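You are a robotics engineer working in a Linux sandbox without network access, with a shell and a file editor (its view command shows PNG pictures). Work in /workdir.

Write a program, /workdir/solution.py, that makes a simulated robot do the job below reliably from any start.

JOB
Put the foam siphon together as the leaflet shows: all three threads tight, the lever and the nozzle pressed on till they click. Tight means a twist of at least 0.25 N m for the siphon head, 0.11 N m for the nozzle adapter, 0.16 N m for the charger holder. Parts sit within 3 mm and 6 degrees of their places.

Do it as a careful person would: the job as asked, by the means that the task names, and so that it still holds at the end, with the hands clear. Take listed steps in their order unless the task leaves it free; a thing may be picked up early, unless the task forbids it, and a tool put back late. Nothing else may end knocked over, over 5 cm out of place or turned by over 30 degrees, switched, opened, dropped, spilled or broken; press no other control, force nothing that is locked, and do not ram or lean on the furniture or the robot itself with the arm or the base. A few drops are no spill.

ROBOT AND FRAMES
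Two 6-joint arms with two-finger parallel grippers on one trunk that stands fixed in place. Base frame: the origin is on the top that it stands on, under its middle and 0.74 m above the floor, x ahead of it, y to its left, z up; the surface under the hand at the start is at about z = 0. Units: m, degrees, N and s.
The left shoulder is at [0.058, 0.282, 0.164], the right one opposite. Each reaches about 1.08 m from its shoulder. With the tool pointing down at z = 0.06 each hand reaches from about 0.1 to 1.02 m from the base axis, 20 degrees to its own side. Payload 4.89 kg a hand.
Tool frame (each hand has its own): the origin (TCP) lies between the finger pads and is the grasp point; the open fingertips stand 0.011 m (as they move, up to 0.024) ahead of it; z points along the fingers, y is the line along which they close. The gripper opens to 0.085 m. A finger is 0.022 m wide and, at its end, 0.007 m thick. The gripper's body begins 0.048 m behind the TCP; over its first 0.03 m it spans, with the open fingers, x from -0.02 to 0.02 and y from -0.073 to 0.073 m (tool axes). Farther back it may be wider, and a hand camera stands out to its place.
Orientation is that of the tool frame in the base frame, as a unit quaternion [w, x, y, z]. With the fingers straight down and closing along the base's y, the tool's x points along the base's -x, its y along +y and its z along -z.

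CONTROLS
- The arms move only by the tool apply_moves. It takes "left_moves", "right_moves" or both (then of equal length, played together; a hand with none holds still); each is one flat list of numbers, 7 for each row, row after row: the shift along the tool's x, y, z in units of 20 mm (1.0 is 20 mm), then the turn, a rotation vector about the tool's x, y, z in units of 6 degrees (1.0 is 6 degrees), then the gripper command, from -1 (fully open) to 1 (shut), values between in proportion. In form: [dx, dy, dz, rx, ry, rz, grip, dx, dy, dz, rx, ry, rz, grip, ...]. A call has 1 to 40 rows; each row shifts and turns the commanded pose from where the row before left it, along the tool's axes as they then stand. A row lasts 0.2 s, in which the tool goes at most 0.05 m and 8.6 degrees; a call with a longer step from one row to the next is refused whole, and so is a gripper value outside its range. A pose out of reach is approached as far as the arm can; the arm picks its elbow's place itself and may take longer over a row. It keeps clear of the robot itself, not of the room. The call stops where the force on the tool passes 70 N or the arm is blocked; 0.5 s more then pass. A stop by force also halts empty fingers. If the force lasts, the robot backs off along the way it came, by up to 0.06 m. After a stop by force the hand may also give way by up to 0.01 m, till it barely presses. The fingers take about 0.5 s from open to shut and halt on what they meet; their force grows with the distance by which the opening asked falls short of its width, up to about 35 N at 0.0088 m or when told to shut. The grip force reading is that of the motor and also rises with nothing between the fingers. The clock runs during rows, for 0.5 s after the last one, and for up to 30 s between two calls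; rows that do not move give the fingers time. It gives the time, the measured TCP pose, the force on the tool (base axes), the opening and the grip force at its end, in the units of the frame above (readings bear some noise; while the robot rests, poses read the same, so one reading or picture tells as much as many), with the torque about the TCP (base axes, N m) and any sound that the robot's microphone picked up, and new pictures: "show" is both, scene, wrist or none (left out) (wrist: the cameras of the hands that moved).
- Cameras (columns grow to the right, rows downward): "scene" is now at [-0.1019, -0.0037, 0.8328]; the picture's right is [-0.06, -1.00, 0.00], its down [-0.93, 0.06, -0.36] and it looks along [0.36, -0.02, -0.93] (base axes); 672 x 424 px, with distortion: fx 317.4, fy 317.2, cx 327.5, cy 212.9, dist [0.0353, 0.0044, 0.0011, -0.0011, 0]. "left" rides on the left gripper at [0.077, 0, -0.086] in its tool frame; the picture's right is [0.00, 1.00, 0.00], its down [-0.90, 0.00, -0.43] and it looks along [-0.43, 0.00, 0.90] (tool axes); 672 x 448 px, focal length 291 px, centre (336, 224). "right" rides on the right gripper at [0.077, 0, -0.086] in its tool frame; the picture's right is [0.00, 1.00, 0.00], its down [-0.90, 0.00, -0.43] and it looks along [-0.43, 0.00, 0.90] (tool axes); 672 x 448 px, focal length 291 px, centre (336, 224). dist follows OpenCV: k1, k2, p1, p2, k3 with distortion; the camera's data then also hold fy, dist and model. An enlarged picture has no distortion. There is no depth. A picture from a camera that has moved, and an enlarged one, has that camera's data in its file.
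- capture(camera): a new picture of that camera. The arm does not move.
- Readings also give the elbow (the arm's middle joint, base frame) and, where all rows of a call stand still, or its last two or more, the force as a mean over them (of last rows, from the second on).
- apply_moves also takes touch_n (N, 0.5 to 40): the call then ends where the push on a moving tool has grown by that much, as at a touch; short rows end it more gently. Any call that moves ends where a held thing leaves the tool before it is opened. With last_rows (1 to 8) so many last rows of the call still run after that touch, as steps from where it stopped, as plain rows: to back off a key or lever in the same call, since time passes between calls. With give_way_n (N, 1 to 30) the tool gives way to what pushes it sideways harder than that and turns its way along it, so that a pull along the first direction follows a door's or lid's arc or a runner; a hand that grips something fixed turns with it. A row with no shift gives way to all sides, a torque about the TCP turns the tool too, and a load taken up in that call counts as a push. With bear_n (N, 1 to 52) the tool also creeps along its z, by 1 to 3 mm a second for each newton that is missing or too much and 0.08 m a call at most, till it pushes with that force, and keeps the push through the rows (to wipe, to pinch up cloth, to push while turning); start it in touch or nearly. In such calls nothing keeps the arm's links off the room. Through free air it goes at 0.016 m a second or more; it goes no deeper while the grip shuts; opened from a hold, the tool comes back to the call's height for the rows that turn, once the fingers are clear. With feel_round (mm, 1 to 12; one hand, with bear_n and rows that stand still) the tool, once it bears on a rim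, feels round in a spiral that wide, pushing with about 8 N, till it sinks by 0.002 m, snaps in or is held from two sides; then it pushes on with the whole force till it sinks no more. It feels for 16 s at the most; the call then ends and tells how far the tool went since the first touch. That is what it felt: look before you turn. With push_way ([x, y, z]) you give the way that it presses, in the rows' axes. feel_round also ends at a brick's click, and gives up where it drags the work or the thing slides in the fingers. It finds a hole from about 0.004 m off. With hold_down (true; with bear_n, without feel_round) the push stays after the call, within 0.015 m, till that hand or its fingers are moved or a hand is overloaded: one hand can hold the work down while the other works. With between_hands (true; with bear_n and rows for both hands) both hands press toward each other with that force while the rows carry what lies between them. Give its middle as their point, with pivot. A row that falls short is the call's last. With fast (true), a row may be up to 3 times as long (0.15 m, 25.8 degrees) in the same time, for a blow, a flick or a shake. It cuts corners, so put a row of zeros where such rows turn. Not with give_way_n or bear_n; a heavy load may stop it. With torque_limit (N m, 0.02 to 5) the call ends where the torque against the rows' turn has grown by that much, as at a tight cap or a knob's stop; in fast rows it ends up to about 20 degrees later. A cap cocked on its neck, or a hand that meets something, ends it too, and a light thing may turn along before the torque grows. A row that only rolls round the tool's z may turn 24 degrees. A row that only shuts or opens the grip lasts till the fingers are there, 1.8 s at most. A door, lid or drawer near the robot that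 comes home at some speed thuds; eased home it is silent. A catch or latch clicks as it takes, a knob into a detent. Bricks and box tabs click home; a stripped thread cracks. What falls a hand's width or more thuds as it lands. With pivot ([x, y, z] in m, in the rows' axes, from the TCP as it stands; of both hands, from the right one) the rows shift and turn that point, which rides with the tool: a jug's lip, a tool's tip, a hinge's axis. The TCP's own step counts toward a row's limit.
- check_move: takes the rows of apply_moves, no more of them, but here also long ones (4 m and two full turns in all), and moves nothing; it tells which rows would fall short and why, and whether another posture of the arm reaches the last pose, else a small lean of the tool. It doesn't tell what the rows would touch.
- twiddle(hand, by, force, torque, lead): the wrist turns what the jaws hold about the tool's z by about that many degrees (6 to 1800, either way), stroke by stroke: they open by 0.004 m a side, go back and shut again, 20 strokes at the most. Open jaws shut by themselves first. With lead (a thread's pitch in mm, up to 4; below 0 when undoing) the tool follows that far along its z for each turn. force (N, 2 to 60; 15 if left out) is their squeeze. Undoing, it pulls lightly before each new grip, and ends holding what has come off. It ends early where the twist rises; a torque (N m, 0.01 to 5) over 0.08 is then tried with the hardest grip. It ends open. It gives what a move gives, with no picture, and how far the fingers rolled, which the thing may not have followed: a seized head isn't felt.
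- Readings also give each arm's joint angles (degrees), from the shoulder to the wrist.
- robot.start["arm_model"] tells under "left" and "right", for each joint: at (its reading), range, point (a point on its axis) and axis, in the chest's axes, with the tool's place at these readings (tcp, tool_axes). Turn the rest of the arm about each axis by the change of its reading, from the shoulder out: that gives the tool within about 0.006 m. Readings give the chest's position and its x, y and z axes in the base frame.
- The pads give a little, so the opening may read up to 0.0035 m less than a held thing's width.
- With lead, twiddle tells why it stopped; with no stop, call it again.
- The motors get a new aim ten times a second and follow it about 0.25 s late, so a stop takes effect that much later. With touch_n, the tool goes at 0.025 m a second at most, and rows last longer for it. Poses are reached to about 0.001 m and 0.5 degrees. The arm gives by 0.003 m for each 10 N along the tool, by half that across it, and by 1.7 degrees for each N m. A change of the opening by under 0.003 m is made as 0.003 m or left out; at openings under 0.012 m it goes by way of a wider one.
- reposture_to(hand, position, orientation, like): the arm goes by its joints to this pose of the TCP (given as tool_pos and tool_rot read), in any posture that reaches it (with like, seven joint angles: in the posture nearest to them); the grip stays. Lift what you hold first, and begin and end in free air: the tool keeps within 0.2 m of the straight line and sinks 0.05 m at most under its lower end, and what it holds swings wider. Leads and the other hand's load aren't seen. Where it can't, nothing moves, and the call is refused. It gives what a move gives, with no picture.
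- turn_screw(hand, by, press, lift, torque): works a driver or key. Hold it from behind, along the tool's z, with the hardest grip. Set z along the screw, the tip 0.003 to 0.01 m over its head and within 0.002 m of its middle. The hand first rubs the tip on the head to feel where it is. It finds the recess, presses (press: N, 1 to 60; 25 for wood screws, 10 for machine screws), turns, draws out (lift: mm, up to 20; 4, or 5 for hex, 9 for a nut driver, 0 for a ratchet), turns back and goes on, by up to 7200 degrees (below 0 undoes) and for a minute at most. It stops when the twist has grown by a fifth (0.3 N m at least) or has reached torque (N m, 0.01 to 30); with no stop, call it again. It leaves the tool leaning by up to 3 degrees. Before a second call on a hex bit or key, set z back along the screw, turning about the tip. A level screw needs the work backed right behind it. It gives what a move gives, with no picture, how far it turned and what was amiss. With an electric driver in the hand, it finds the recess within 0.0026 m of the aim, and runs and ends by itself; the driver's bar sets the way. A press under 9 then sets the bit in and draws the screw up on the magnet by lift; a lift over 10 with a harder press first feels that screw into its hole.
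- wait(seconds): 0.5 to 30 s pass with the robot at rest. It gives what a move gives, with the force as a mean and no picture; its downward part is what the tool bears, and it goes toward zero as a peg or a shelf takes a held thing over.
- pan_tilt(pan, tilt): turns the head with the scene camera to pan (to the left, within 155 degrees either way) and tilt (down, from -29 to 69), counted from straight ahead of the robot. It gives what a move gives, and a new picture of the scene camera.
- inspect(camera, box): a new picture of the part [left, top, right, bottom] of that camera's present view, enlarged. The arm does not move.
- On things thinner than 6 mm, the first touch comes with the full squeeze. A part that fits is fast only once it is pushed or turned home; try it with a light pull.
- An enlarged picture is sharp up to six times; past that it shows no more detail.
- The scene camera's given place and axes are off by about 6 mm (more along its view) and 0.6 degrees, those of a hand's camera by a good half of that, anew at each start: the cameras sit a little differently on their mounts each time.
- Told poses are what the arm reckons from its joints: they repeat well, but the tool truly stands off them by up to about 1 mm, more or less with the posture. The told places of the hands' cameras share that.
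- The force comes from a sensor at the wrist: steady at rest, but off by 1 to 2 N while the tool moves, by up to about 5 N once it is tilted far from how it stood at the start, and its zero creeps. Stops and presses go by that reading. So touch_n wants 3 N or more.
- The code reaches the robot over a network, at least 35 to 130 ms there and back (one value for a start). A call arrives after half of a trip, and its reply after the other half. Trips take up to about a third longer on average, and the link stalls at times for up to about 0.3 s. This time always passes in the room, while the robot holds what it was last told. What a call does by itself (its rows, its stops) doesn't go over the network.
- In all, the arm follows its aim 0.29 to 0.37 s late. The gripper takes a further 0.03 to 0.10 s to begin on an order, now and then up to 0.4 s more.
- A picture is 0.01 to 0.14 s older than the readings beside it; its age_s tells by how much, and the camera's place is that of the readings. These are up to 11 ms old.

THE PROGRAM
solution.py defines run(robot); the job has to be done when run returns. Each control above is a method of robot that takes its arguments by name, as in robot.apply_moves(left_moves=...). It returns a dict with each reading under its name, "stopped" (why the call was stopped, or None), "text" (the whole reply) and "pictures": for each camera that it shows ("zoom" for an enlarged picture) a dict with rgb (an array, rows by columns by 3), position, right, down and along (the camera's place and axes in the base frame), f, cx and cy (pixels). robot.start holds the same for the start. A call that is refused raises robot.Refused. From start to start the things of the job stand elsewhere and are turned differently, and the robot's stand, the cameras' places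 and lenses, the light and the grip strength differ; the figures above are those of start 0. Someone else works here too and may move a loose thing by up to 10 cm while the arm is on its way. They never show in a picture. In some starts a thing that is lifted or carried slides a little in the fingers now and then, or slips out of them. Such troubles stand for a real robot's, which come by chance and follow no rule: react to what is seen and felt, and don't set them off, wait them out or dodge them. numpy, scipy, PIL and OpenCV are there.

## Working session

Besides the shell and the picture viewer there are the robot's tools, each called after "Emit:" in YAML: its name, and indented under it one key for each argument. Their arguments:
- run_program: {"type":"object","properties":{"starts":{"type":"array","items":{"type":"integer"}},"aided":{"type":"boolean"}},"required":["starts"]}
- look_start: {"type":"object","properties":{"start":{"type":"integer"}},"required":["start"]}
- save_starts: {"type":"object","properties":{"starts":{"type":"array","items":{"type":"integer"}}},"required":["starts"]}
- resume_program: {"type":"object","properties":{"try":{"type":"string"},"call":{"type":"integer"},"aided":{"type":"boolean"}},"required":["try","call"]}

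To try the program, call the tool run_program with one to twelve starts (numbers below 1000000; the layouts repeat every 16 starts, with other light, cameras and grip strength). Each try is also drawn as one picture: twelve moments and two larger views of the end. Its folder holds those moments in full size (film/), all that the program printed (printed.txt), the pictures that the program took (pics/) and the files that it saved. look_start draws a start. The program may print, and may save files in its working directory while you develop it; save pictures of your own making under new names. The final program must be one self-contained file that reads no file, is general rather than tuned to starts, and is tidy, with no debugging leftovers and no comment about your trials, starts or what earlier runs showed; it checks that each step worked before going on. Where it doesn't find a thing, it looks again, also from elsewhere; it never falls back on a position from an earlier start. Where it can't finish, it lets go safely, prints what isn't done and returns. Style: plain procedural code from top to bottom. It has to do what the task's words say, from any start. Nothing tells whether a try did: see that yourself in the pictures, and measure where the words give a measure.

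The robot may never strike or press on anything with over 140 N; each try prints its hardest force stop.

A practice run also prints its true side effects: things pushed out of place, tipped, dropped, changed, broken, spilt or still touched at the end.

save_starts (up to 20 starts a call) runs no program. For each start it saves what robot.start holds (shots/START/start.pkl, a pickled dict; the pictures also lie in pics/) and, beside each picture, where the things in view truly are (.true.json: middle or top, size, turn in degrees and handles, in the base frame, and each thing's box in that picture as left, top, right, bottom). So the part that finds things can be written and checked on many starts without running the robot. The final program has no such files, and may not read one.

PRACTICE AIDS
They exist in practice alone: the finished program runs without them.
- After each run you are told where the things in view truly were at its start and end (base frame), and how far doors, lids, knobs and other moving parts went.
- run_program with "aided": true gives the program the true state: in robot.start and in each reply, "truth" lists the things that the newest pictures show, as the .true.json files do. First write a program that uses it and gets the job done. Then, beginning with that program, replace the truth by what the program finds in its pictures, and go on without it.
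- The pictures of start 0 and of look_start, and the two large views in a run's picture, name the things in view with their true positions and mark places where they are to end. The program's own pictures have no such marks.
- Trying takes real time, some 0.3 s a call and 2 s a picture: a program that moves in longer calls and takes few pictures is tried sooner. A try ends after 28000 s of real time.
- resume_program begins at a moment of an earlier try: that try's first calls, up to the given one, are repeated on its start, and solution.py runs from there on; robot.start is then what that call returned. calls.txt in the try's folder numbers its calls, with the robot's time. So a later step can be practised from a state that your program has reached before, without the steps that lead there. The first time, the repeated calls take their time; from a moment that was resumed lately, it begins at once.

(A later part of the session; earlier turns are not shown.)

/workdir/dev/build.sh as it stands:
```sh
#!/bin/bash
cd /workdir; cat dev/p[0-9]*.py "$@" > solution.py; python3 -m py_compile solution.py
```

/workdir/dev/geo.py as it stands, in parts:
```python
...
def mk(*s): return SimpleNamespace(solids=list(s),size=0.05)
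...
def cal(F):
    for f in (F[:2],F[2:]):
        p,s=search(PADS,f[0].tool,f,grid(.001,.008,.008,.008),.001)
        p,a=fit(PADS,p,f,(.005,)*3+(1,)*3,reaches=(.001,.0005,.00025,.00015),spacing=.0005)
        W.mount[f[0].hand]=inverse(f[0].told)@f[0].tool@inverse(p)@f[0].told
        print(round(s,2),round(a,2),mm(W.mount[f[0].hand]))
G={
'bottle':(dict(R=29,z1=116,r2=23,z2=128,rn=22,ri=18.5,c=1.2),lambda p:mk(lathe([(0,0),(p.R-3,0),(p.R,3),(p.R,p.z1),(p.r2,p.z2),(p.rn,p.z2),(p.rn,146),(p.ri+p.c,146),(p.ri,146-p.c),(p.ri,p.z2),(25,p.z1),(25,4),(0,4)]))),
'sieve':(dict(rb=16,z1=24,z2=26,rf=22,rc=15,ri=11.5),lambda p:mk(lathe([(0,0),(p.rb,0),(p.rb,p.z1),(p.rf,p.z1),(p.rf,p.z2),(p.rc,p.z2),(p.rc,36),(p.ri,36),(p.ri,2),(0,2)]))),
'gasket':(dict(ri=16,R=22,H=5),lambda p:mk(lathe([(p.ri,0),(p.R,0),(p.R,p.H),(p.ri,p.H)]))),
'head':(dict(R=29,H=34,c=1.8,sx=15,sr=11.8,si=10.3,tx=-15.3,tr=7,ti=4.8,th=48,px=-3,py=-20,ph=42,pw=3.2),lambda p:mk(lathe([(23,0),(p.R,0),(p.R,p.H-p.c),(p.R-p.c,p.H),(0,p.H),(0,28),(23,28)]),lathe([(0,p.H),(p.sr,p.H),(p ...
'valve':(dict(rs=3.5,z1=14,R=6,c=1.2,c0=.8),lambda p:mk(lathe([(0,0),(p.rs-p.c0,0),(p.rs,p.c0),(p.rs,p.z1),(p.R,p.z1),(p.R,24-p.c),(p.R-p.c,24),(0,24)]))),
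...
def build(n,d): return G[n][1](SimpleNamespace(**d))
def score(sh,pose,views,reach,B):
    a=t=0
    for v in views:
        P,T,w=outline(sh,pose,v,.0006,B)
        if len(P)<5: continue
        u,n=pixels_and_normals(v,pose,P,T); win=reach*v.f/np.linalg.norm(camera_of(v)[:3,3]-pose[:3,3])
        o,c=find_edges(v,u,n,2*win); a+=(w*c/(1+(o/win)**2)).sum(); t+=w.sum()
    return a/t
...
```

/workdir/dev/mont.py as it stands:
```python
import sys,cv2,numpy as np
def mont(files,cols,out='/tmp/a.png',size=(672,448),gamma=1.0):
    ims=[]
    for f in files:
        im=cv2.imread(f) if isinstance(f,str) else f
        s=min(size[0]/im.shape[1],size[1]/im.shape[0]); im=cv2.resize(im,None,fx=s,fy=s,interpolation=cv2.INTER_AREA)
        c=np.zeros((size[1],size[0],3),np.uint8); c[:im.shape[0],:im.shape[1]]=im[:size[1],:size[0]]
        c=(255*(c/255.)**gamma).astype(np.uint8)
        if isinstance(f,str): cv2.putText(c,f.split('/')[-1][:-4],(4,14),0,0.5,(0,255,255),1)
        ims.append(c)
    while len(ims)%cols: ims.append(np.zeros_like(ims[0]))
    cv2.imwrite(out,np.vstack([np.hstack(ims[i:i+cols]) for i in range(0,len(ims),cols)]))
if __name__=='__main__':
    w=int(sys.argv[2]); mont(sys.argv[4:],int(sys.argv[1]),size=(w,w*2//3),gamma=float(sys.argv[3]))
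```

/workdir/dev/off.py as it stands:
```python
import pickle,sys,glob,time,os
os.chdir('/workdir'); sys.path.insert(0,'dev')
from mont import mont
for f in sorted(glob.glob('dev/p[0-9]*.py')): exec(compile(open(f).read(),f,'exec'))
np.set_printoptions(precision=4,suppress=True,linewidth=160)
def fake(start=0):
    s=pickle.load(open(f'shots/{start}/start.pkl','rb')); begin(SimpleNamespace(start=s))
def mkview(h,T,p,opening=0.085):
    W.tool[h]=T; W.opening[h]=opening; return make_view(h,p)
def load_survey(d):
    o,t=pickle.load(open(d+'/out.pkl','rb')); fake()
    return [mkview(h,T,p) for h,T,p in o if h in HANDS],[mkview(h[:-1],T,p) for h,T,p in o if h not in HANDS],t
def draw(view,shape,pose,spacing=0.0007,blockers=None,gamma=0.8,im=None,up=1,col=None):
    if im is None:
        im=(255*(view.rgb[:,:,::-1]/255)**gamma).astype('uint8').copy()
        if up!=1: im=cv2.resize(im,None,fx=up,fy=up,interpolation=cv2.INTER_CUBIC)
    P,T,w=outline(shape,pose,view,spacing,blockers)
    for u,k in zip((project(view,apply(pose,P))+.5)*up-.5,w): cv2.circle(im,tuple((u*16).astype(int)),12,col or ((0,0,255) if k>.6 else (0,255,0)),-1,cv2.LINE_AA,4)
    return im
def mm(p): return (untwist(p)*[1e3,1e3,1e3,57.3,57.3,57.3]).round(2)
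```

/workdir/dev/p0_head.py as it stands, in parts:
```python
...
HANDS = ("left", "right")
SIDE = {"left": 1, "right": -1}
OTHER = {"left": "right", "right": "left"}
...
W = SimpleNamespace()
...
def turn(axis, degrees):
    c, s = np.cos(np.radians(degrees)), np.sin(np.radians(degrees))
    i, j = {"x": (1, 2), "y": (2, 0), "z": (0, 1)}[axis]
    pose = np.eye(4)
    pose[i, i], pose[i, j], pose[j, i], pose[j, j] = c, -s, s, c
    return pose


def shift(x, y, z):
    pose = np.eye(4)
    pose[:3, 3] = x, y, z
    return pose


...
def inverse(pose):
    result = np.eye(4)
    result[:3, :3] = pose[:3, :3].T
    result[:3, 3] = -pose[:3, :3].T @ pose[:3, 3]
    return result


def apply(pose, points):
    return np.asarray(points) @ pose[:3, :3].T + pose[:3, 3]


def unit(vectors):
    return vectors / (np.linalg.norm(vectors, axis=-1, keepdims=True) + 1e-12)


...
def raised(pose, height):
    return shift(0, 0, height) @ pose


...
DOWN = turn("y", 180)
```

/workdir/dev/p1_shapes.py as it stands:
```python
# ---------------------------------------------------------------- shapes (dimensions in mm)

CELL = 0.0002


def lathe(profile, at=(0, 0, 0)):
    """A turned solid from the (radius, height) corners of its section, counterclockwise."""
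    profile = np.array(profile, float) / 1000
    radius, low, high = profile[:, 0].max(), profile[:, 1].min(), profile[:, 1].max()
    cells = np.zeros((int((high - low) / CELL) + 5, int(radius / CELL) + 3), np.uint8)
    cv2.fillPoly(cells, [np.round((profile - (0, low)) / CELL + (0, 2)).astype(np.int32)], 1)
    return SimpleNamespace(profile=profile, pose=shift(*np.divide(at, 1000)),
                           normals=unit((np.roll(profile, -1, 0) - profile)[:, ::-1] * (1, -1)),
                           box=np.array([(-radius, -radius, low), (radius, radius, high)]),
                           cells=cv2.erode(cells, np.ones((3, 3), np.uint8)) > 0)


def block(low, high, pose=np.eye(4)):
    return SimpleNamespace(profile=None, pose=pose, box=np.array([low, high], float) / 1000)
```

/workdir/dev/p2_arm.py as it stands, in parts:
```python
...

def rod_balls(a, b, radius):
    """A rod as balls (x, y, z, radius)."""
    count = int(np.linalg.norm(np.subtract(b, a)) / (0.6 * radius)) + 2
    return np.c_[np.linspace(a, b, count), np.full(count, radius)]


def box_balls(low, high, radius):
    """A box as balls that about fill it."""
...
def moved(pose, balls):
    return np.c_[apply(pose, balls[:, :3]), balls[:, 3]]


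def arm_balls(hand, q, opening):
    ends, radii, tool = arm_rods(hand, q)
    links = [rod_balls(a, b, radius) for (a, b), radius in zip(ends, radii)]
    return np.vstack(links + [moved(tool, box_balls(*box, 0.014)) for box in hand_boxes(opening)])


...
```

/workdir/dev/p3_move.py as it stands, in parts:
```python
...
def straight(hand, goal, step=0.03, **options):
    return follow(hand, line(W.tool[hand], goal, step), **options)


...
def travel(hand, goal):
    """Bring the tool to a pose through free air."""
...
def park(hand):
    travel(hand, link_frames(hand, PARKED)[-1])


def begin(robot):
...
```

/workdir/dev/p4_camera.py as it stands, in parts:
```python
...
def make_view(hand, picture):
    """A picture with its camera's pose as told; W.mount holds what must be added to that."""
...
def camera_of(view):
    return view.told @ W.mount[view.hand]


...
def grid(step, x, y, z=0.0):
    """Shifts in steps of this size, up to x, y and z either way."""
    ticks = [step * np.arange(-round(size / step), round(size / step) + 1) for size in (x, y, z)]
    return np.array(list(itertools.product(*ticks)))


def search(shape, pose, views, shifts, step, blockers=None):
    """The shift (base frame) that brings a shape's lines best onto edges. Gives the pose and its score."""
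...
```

View /tmp/a.png

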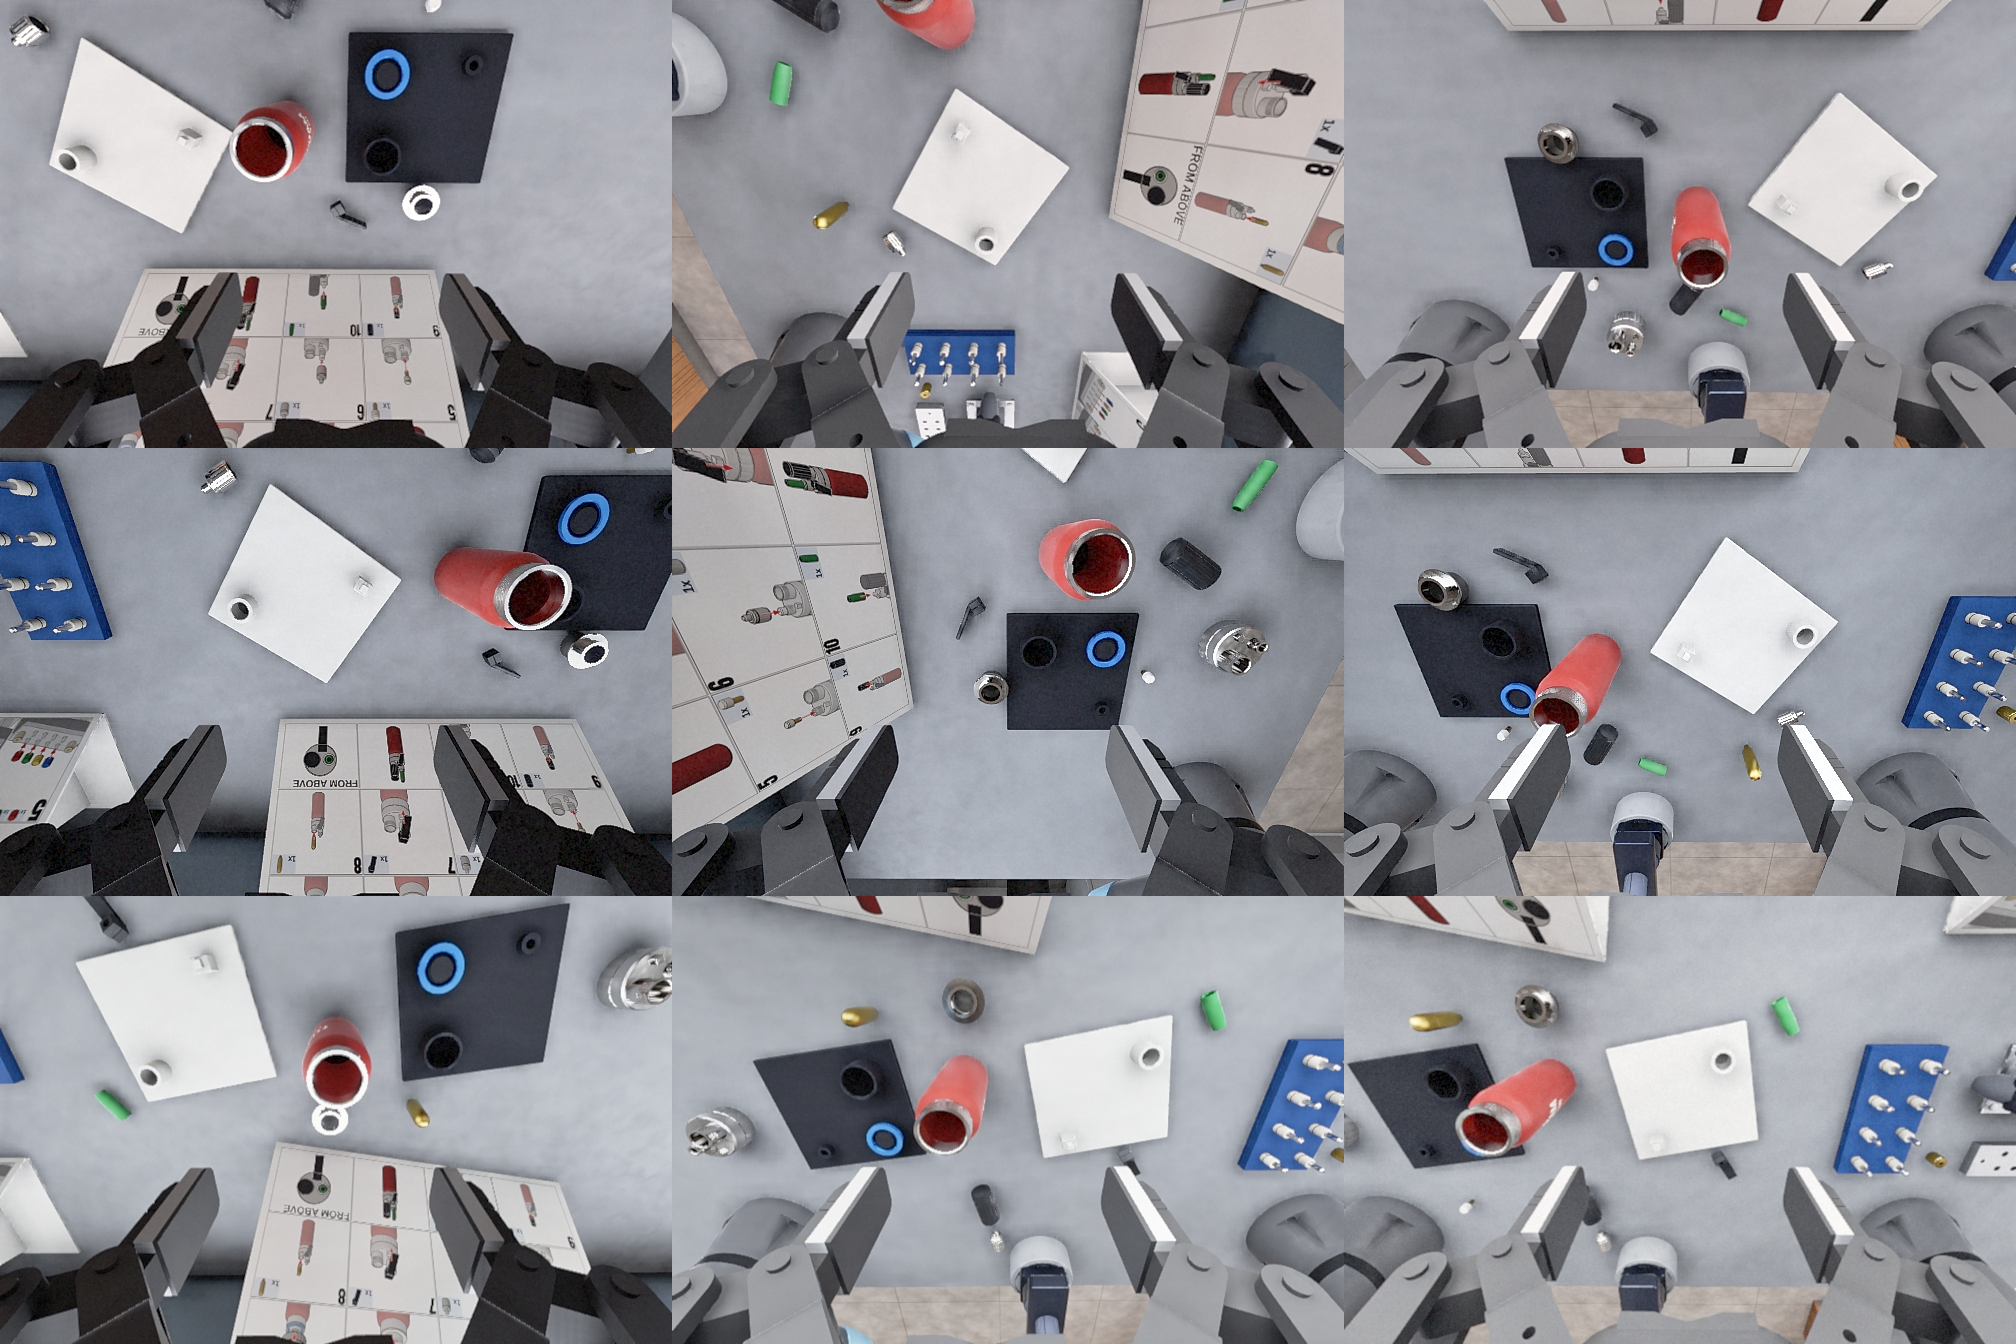

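```bash
cd /workdir; cat > /tmp/v.py <<'E'
__name__='x'
exec(open('dev/geo.py').read())
V,F,truth=load_survey('runs/007_start0'); cal(F)
def tube(r,ri,h,x,y): return lathe([(0,8),(r,8),(r,h),(ri,h),(ri,9),(0,9)],(x,y,0))
G['black']=(dict(cx=45,cy=40,cr=21,ci=17,px=45,py=-40,pr=19,vx=-45,vy=-40,vr=9,vi=4,vh=22),lambda p:mk(block((-85,-80,0),(85,80,8)),tube(p.cr,p.ci,34,p.cx,p.cy),tube(p.vr,p.vi,p.vh,p.vx,p.vy)))
G['white']=(dict(cx=50,cy=45,cr=13,ci=9.5,px=-50,py=-40,pw=8,ph=30),lambda p:mk(block((-85,-80,0),(85,80,8)),tube(p.cr,p.ci,38,p.cx,p.cy),block((p.px-p.pw,p.py-p.pw,8),(p.px+p.pw,p.py+p.pw,p.ph))))
G['blue']=(dict(h=16),lambda p:mk(block((-45,-90,0),(45,90,p.h))))
G['leaf']=(dict(y=-96,z=4,a=25,L=288,t=4),lambda p:mk(block((-210,0,0),(210,p.t,p.L),shift(0,p.y/1e3,p.z/1e3)@turn('x',-p.a)),block((-210,-96,0),(210,96,3))))
ims=[]
for n,k in (('black','sieve rack'),('white','charger rack'),('blue','valve rack'),('leaf','siphon leaflet')):
    t=truth[k]; pose=shift(*t['centre'][:2],0)@turn('z',t['yaw']); d=dict(G[n][0])
    for step,reach in ((4,.004),(2,.002),(1,.0015),(.5,.001)):
        best=score(build(n,d),pose,V,reach,None)
        for kk in d:
            for sg in (1,-1):
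                for it in range(3):
                    e=dict(d); e[kk]=round(d[kk]+sg*step,2)
                    if kk in('vi','ci','pw','t') and e[kk]<3: break
                    s=score(build(n,e),pose,V,reach,None)
                    if s<=best+1e-4: break
                    d,best=e,s
    print(n,d,best,flush=True)
    for i in ((0,6,9) if n=='black' else (0,7,13) if n!='leaf' else (1,2,7)): ims.append(draw(V[i],build(n,d),pose,.004,gamma=.6))
mont(ims,3)
E
time python3 /tmp/v.py
```

```text
0.51 0.64 [-1.58  0.14 -3.04  0.29 -0.2  -0.37]
0.5 0.56 [ 1.99 -0.22  4.9   0.39 -0.26 -0.15]Traceback (most recent call last):
  File "/tmp/v.py", line 19, in <module>
    s=score(build(n,e),pose,V,reach,None)
  File "<string>", line 27, in score
  File "dev/p4_camera.py", line 94, in outline
    part = solid_outline(solid, apply(inverse(solid.pose), eye), spacing)
  File "dev/p4_camera.py", line 50, in solid_outline
    phi = bearing + np.linspace(0, 2 * np.pi, int(2 * np.pi * r / spacing), endpoint=False)
                    ~~~~~~~~~~~^^^^^^^^^^^^^^^^^^^^^^^^^^^^^^^^^^^^^^^^^^^^^^^^^^^^^^^^^^^^
    raise ValueError(
        f"Number of samples, {num}, must be non-negative."
    )
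ValueError: Number of samples, -31, must be non-negative.

real	0m3.248s
user	0m3.408s
sys	0m0.168s
```

View /tmp/a.png

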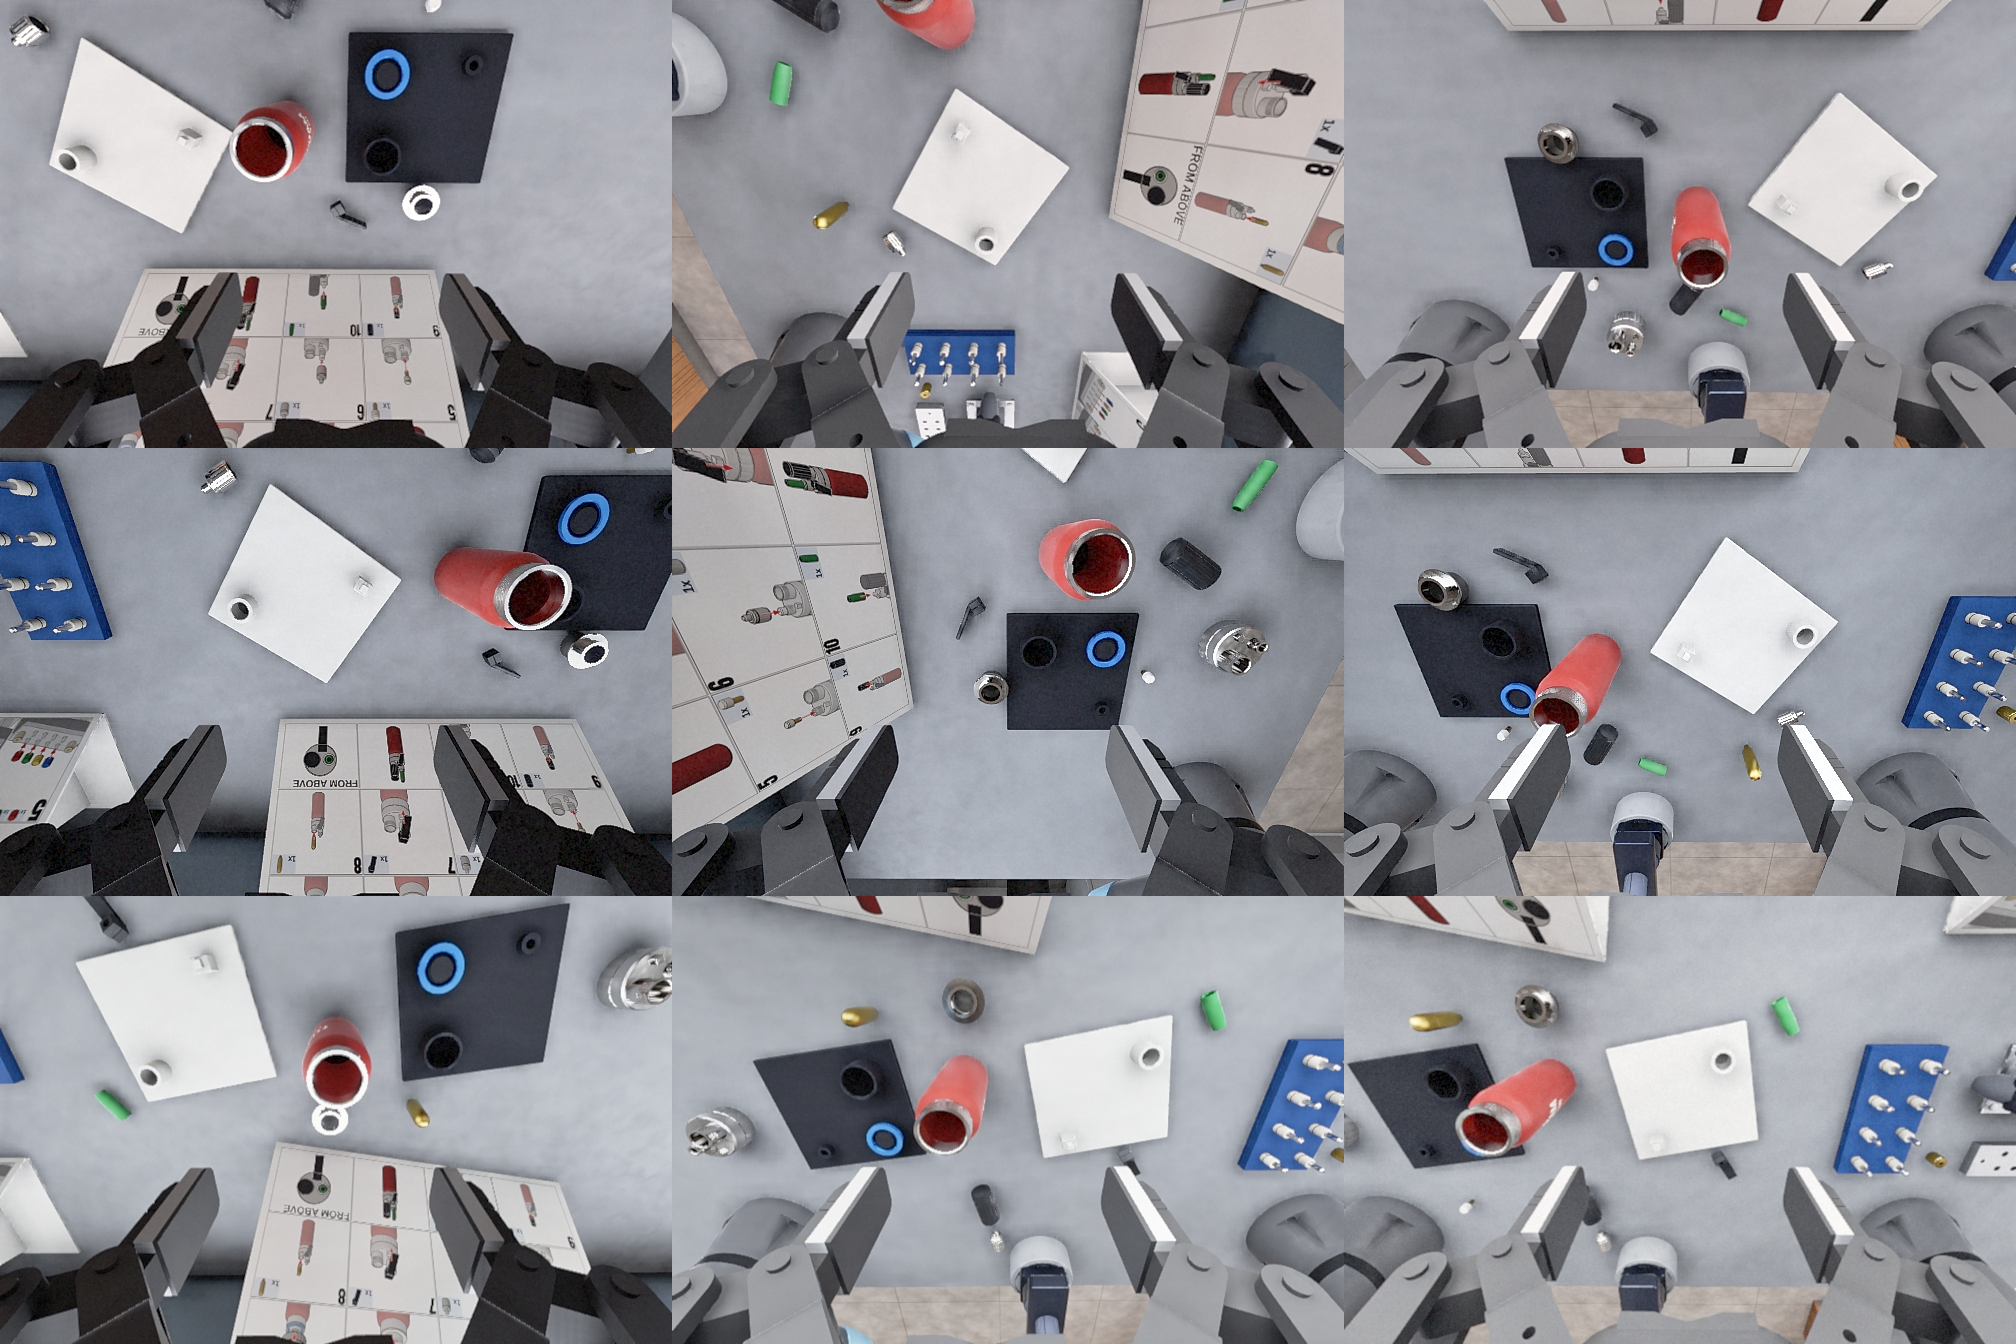

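```bash
cd /workdir; cat > /tmp/v.py <<'E'
__name__='x'
exec(open('dev/geo.py').read())
V,F,truth=load_survey('runs/007_start0'); cal(F)
def tri(obs):
    A=np.zeros((3,3)); b=np.zeros(3)
    for i,u in obs:
        c=camera_of(V[i]); d=unit(c[:3,:3]@np.r_[(np.array(u)-V[i].middle)/V[i].f,1]); M=np.eye(3)-np.outer(d,d); A+=M; b+=M@c[:3,3]
    return np.linalg.solve(A,b)
def P(k): t=truth[k]; return shift(*t['centre'][:2],0)@turn('z',t['yaw'])
for k,obs in (('sieve rack',[(0,(381,156)),(6,(264,194)),(9,(366,203))]),('sieve rack',[(0,(474,65)),(6,(209,254)),(9,(430,262))]),
  ('charger rack',[(0,(68,158)),(6,(566,190)),(7,(240,160))]),('charger rack',[(0,(189,138)),(6,(443,206)),(7,(362,137))]),
  ('siphon leaflet',[(0,(146,269)),(7,(281,271))]),('siphon leaflet',[(0,(434,270)),(7,(580,272))])):
    print(k,apply(inverse(P(k)),tri(obs))*1000)
L=mk(block((-210,0,0),(210,4,288),shift(0,-.096,.004)@turn('x',-25)),block((-210,-96,0),(210,96,3)))
mont([draw(V[i],L,P('siphon leaflet'),.008,gamma=.6) for i in (1,7,8,9)],2)
E
time python3 /tmp/v.py
```

```text
0.51 0.64 [-1.58  0.14 -3.04  0.29 -0.2  -0.37]
0.5 0.56 [ 1.99 -0.22  4.9   0.39 -0.26 -0.15]
sieve rack [46.3732 42.2572 32.7096]
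sieve rack [-42.4072 -48.6591  20.7174]
charger rack [51.9484 43.6618 30.6098]
charger rack [-49.8367 -50.3138  21.9939]
siphon leaflet [208.895  -93.0555   4.7044]
siphon leaflet [-204.4324 -103.1465   17.5069]
real	0m0.658s
user	0m0.936s
sys	0m0.104s
```

View /tmp/a.png

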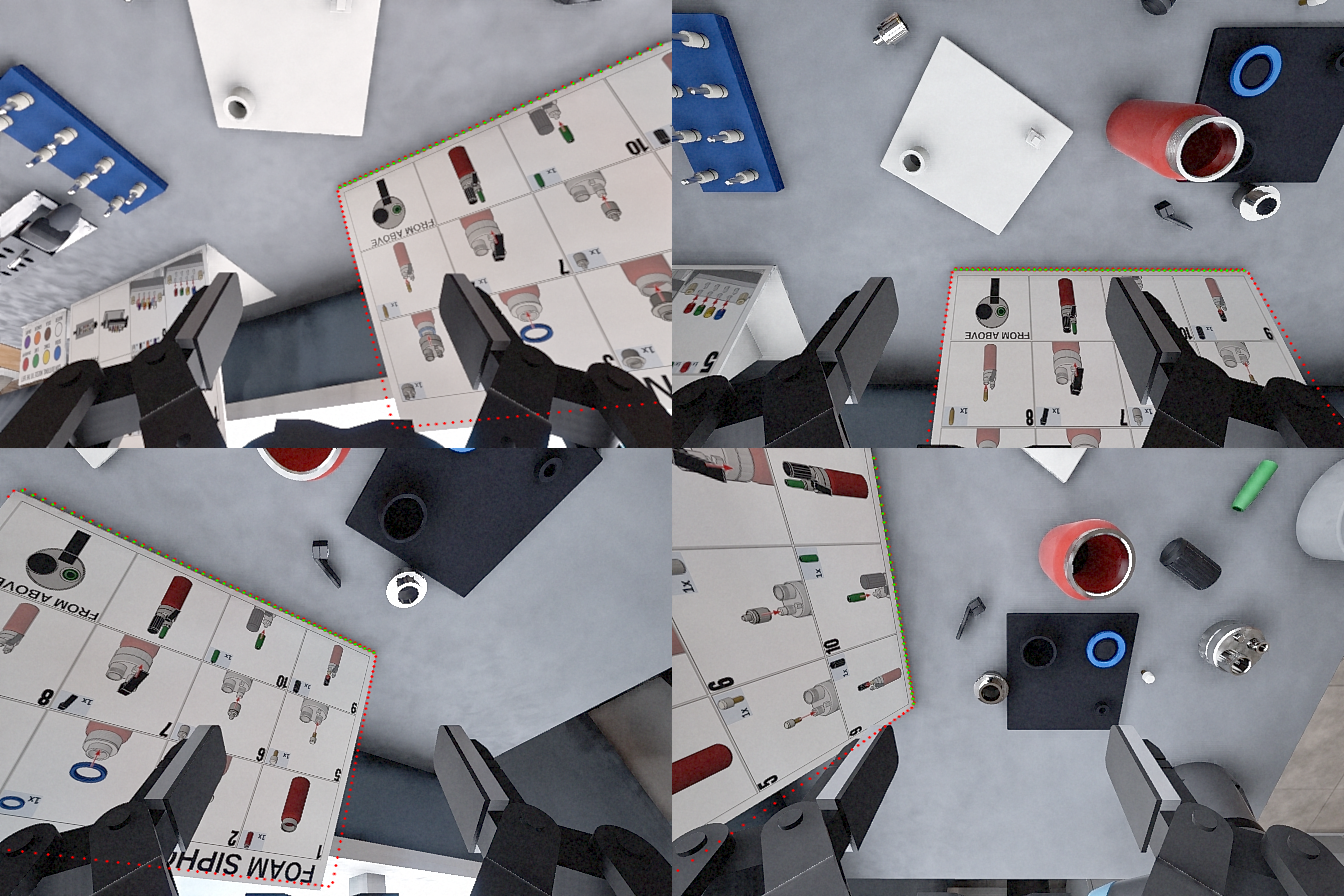

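```bash
cd /workdir; python3 - <<'E'
s=open('dev/p2_arm.py').read()
a=s.index('def rod_balls'); b=s.index('def arm_balls')
balls=s[a:b]
open('dev/p2_arm.py','w').write(s[:a]+s[b:])
t=open('dev/p1_shapes.py').read().rstrip()+'\n\n\n'+balls
t+='''def solid_balls(solid):
    """Balls that about fill a solid."""
    if solid.profile is None:
        low, high = solid.box
        thick = max(0.02 * (high - low).max() - (high - low).min() / 2, 0)
        return moved(solid.pose, box_balls(low - thick, high + thick, 0.008))
    balls, (radius, low), high = [], solid.box[::-1, 1:].diagonal(), solid.box[1, 2]
    size = min(radius / 2.5, (high - low) / 2)
    for z in np.linspace(low + 0.9 * size, high - 0.9 * size, round((high - low) / size / 1.3)):
        ring = (np.flatnonzero(solid.cells[int((z - low) / CELL) + 2]).max() + 2) * CELL - 0.9 * size
        phi = np.linspace(0, 2 * np.pi, max(1, int(5 * ring / size)), endpoint=False)
        balls += [(ring * np.cos(a), ring * np.sin(a), z, size) for a in phi] + [(0, 0, z, size)]
    return moved(solid.pose, np.array(balls))


def shape(*solids, **facts):
    balls = np.vstack([solid_balls(solid) for solid in solids])
    corners = np.vstack([apply(solid.pose, list(itertools.product(*solid.box.T))) for solid in solids])
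    low, high = corners.min(0), corners.max(0)
    return SimpleNamespace(solids=solids, balls=balls, middle=(low + high) / 2, size=(high - low).max(), **facts)


def cup(radius, bore, low, high, x, y):
    return lathe([(0, low), (radius, low), (radius, high), (bore, high), (bore, low + 1), (0, low + 1)], (x, y, 0))


SHAPES = {
    "bottle": shape(lathe([(0, 0), (26, 0), (29, 3), (29, 115.5), (22.5, 130), (22.5, 146), (19.9, 146), (18.9, 145),
                           (18.9, 130), (25, 115.5), (25, 4), (0, 4)])),
    "sieve": shape(lathe([(0, 0), (16, 0), (16, 24), (22, 24), (22, 26.5), (15, 26.5), (15, 36), (11.7, 36),
                          (11.7, 2), (0, 2)])),
    "gasket": shape(lathe([(16.1, 0), (22.1, 0), (22.1, 5), (16.1, 5)])),
    "head": shape(lathe([(23, 0), (29, 0), (29, 32.3), (27.3, 34), (0, 34), (0, 28), (23, 28)]),
                  cup(11.8, 10.3, 34, 56, 15, 0), cup(7, 4.8, 34, 48, -15.3, 0), block((-6, -23.5, 34), (0, -17.5, 42))),
    "valve": shape(lathe([(0, 0), (2.2, 0), (3.5, 1.3), (3.5, 14), (6.1, 14), (6.1, 22.6), (4.7, 24), (0, 24)])),
    "adapter": shape(lathe([(8.2, 0), (9.7, 0), (10.4, 2.5), (10.4, 24), (7.7, 26), (4, 26), (4, 35), (3, 36), (0, 36),
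                            (0, 22), (7.3, 22), (7.3, 1)])),
    "lever": shape(block((-8, -6.5, 0), (8, 6.5, 16)),
                   block((-8, -43, -2.1), (8, 0, 2.1), shift(0, -0.0065, 0.013) @ turn("x", 36))),
    "charger": shape(lathe([(0, 0), (4.3, 0), (4.3, 5), (8.9, 13.7), (8.9, 56), (6.7, 61.6), (3.8, 65), (0, 65)])),
    "holder": shape(lathe([(12.3, 0), (15, 0), (15, 56.8), (9.4, 60), (0, 60), (0, 56), (12.3, 56)])),
    "nozzle": shape(lathe([(4.6, 0), (7.8, 0), (7.8, 28.4), (6.5, 42), (4.4, 42)])),
    "black rack": shape(block((-85, -80, 0), (85, 80, 8)), cup(21, 18, 8, 34, 46, 42), cup(9, 4, 8, 21, -43, -48),
                        lathe([(0, 8), (15, 8), (15, 24), (0, 24)], (45, -40, 0))),
    "white rack": shape(block((-85, -80, 0), (85, 80, 8)), cup(13, 9.5, 8, 36, 52, 44), block((-57, -57, 8), (-43, -43, 24))),
    "blue rack": shape(block((-45, -90, 0), (45, 90, 16))),
    "leaflet": shape(block((-210, 0, 0), (210, 3, 278), shift(0, -0.096, 0.003) @ turn("x", -20))),
}

# The open finger pads in the tool frame, by which a hand's camera is set true.
PADS = shape(*[block((x, min(side * a, side * b), -26.5), (11, max(side * a, side * b), z))
               for side in (1, -1) for x, a, b, z in ((-11, 42.55, 43.8, 11), (7.5, 43.8, 48.9, 7.8))])


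'''
t=t.replace('''    balls = np.vstack([solid_balls(solid) for solid in solids])''','''    balls = np.vstack([solid_balls(solid) for solid in solids])''')
open('dev/p1_shapes.py','w').write(t)
E
cat > dev/p5_look.py <<'E'


# ---------------------------------------------------------------- looking

def look(hand, box=None):
    """A new view from a hand's camera, enlarged to a box of its picture if one is given."""
    if box is None:
        return make_view(hand, W.robot.capture(camera=hand)["pictures"][hand])
    return make_view(hand, W.robot.inspect(camera=hand, box=[int(edge) for edge in box])["pictures"]["zoom"])


def pad_views(hand):
    """Enlarged views of the open finger pads, with the camera's pose in the tool frame."""
    views = [look(hand, box) for box in ((130, 250, 310, 410), (362, 250, 542, 410))]
    for view in views:
        view.told = inverse(view.tool) @ view.told
    return views


def true_camera(hand, views):
    """Find how the camera sits on its mount from where it sees the pads. Tells whether they showed clearly."""
    W.mount[hand] = np.eye(4)
    pads, _ = search(PADS, np.eye(4), views, grid(0.001, 0.008, 0.008, 0.008), 0.001)
    pads, agreement = fit(PADS, pads, views, (0.005, 0.005, 0.005, 1, 1, 1), (0.001, 0.0005, 0.00025, 0.00015), None, 0.0005)
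    W.mount[hand] = inverse(views[0].told) @ inverse(pads) @ views[0].told
    return agreement > 0.4
E
cat > dev/t_survey.py <<'E'
import pickle, time
LOOKOUTS = [(0.33, 0.10, 0.27, 0, 0), (0.36, -0.10, 0.27, -90, 0), (0.30, -0.30, 0.27, -90, 0), (0.22, -0.20, 0.25, -135, -20), (0.20, -0.12, 0.27, -180, 0),
             (0.36, 0.06, 0.27, -180, 0)]
def run(robot):
    begin(robot); out=[]; pads={h:[] for h in HANDS}; truth={}
    for h in HANDS: straight(h,raised(W.tool[h],max(0.01,.36-W.tool[h][2,3])))
    first='right' if W.tool['right'][1,3]+W.tool['left'][1,3]<0 else 'left'
    park(first); park(OTHER[first])
    for h in HANDS:
        s=SIDE[h]
        for i,(x,y,z,yaw,pitch) in enumerate(LOOKOUTS):
            try: travel(h,shift(x,s*y,z)@turn('z',s*yaw)@turn('y',-pitch)@DOWN)
            except Trouble as e: print(h,x,y,yaw,e,W.reply['text'][:300]); continue
            r=robot.capture(camera=h)
            v=make_view(h,r['pictures'][h]); v.q=dict(W.q); out.append(v)
            for t in r.get('truth',[]): truth[t['name']]=t
            if i in (1,5): pads[h]+=pad_views(h)
        park(h)
    pickle.dump((out,pads,truth),open('out.pkl','wb'))
E
dev/build.sh dev/t_survey.py; python3 - <<'E'
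exec(open('/workdir/dev/off.py').read())
for k,s in SHAPES.items(): print(k,len(s.balls),s.size,s.middle,s.balls[:,3].min(),s.balls[:,3].max())
E
```

```text
bottle 85 0.146 [0.    0.    0.073] 0.011600000000000001 0.011600000000000001
sieve 15 0.044 [0.    0.    0.018] 0.008799999999999999 0.008799999999999999
gasket 80 0.0442 [0.     0.     0.0025] 0.0025 0.0025
head 92 0.058 [0.    0.    0.028] 0.0028 0.011600000000000001
valve 47 0.024 [0.    0.    0.012] 0.00244 0.00244
adapter 49 0.036 [0.    0.    0.018] 0.00416 0.00416
lever 69 0.049022079787936934 [ 0.    -0.018  0.001] 0.002415 0.007474999999999999
charger 109 0.065 [0.     0.     0.0325] 0.00356 0.00356
holder 72 0.06 [0.   0.   0.03] 0.006 0.006
nozzle 87 0.042 [0.    0.    0.021] 0.00312 0.00312
black rack 738 0.17 [0.    0.    0.017] 0.0036 0.008400000000000001
white rack 712 0.17 [0.    0.    0.018] 0.0046 0.008050000000000003
blue rack 98 0.18 [0.    0.    0.008] 0.0092 0.0092
leaflet 782 0.42 [ 0.     -0.047   0.1331] 0.0092 0.0092
```

```bash
cd /workdir; python3 - <<'E'
t=open('dev/p1_shapes.py').read()
a=t.index("    balls, (radius, low), high"); b=t.index("        phi = np.linspace(0, 2 * np.pi, max(1")
t=t[:a]+'''    balls, (_, _, low), (radius, _, high) = [], *solid.box
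    size = min(radius / 2.5, (high - low) / 2)
    heights = low + CELL * np.arange(len(solid.cells))
    for z in np.linspace(low + 0.9 * size, high - 0.9 * size, round((high - low) / size / 1.3)):
        ring = (np.flatnonzero(solid.cells[np.abs(heights - z) < 0.6 * size].any(0)).max() + 2) * CELL - 0.9 * size
'''+t[b:]
open('dev/p1_shapes.py','w').write(t)
E
dev/build.sh dev/t_survey.py; python3 - <<'E'
exec(open('/workdir/dev/off.py').read())
print({k:len(s.balls) for k,s in SHAPES.items()})
E
```

```text
{'bottle': 87, 'sieve': 19, 'gasket': 80, 'head': 92, 'valve': 52, 'adapter': 54, 'lever': 69, 'charger': 114, 'holder': 72, 'nozzle': 87, 'black rack': 738, 'white rack': 712, 'blue rack': 98, 'leaflet': 782}
```

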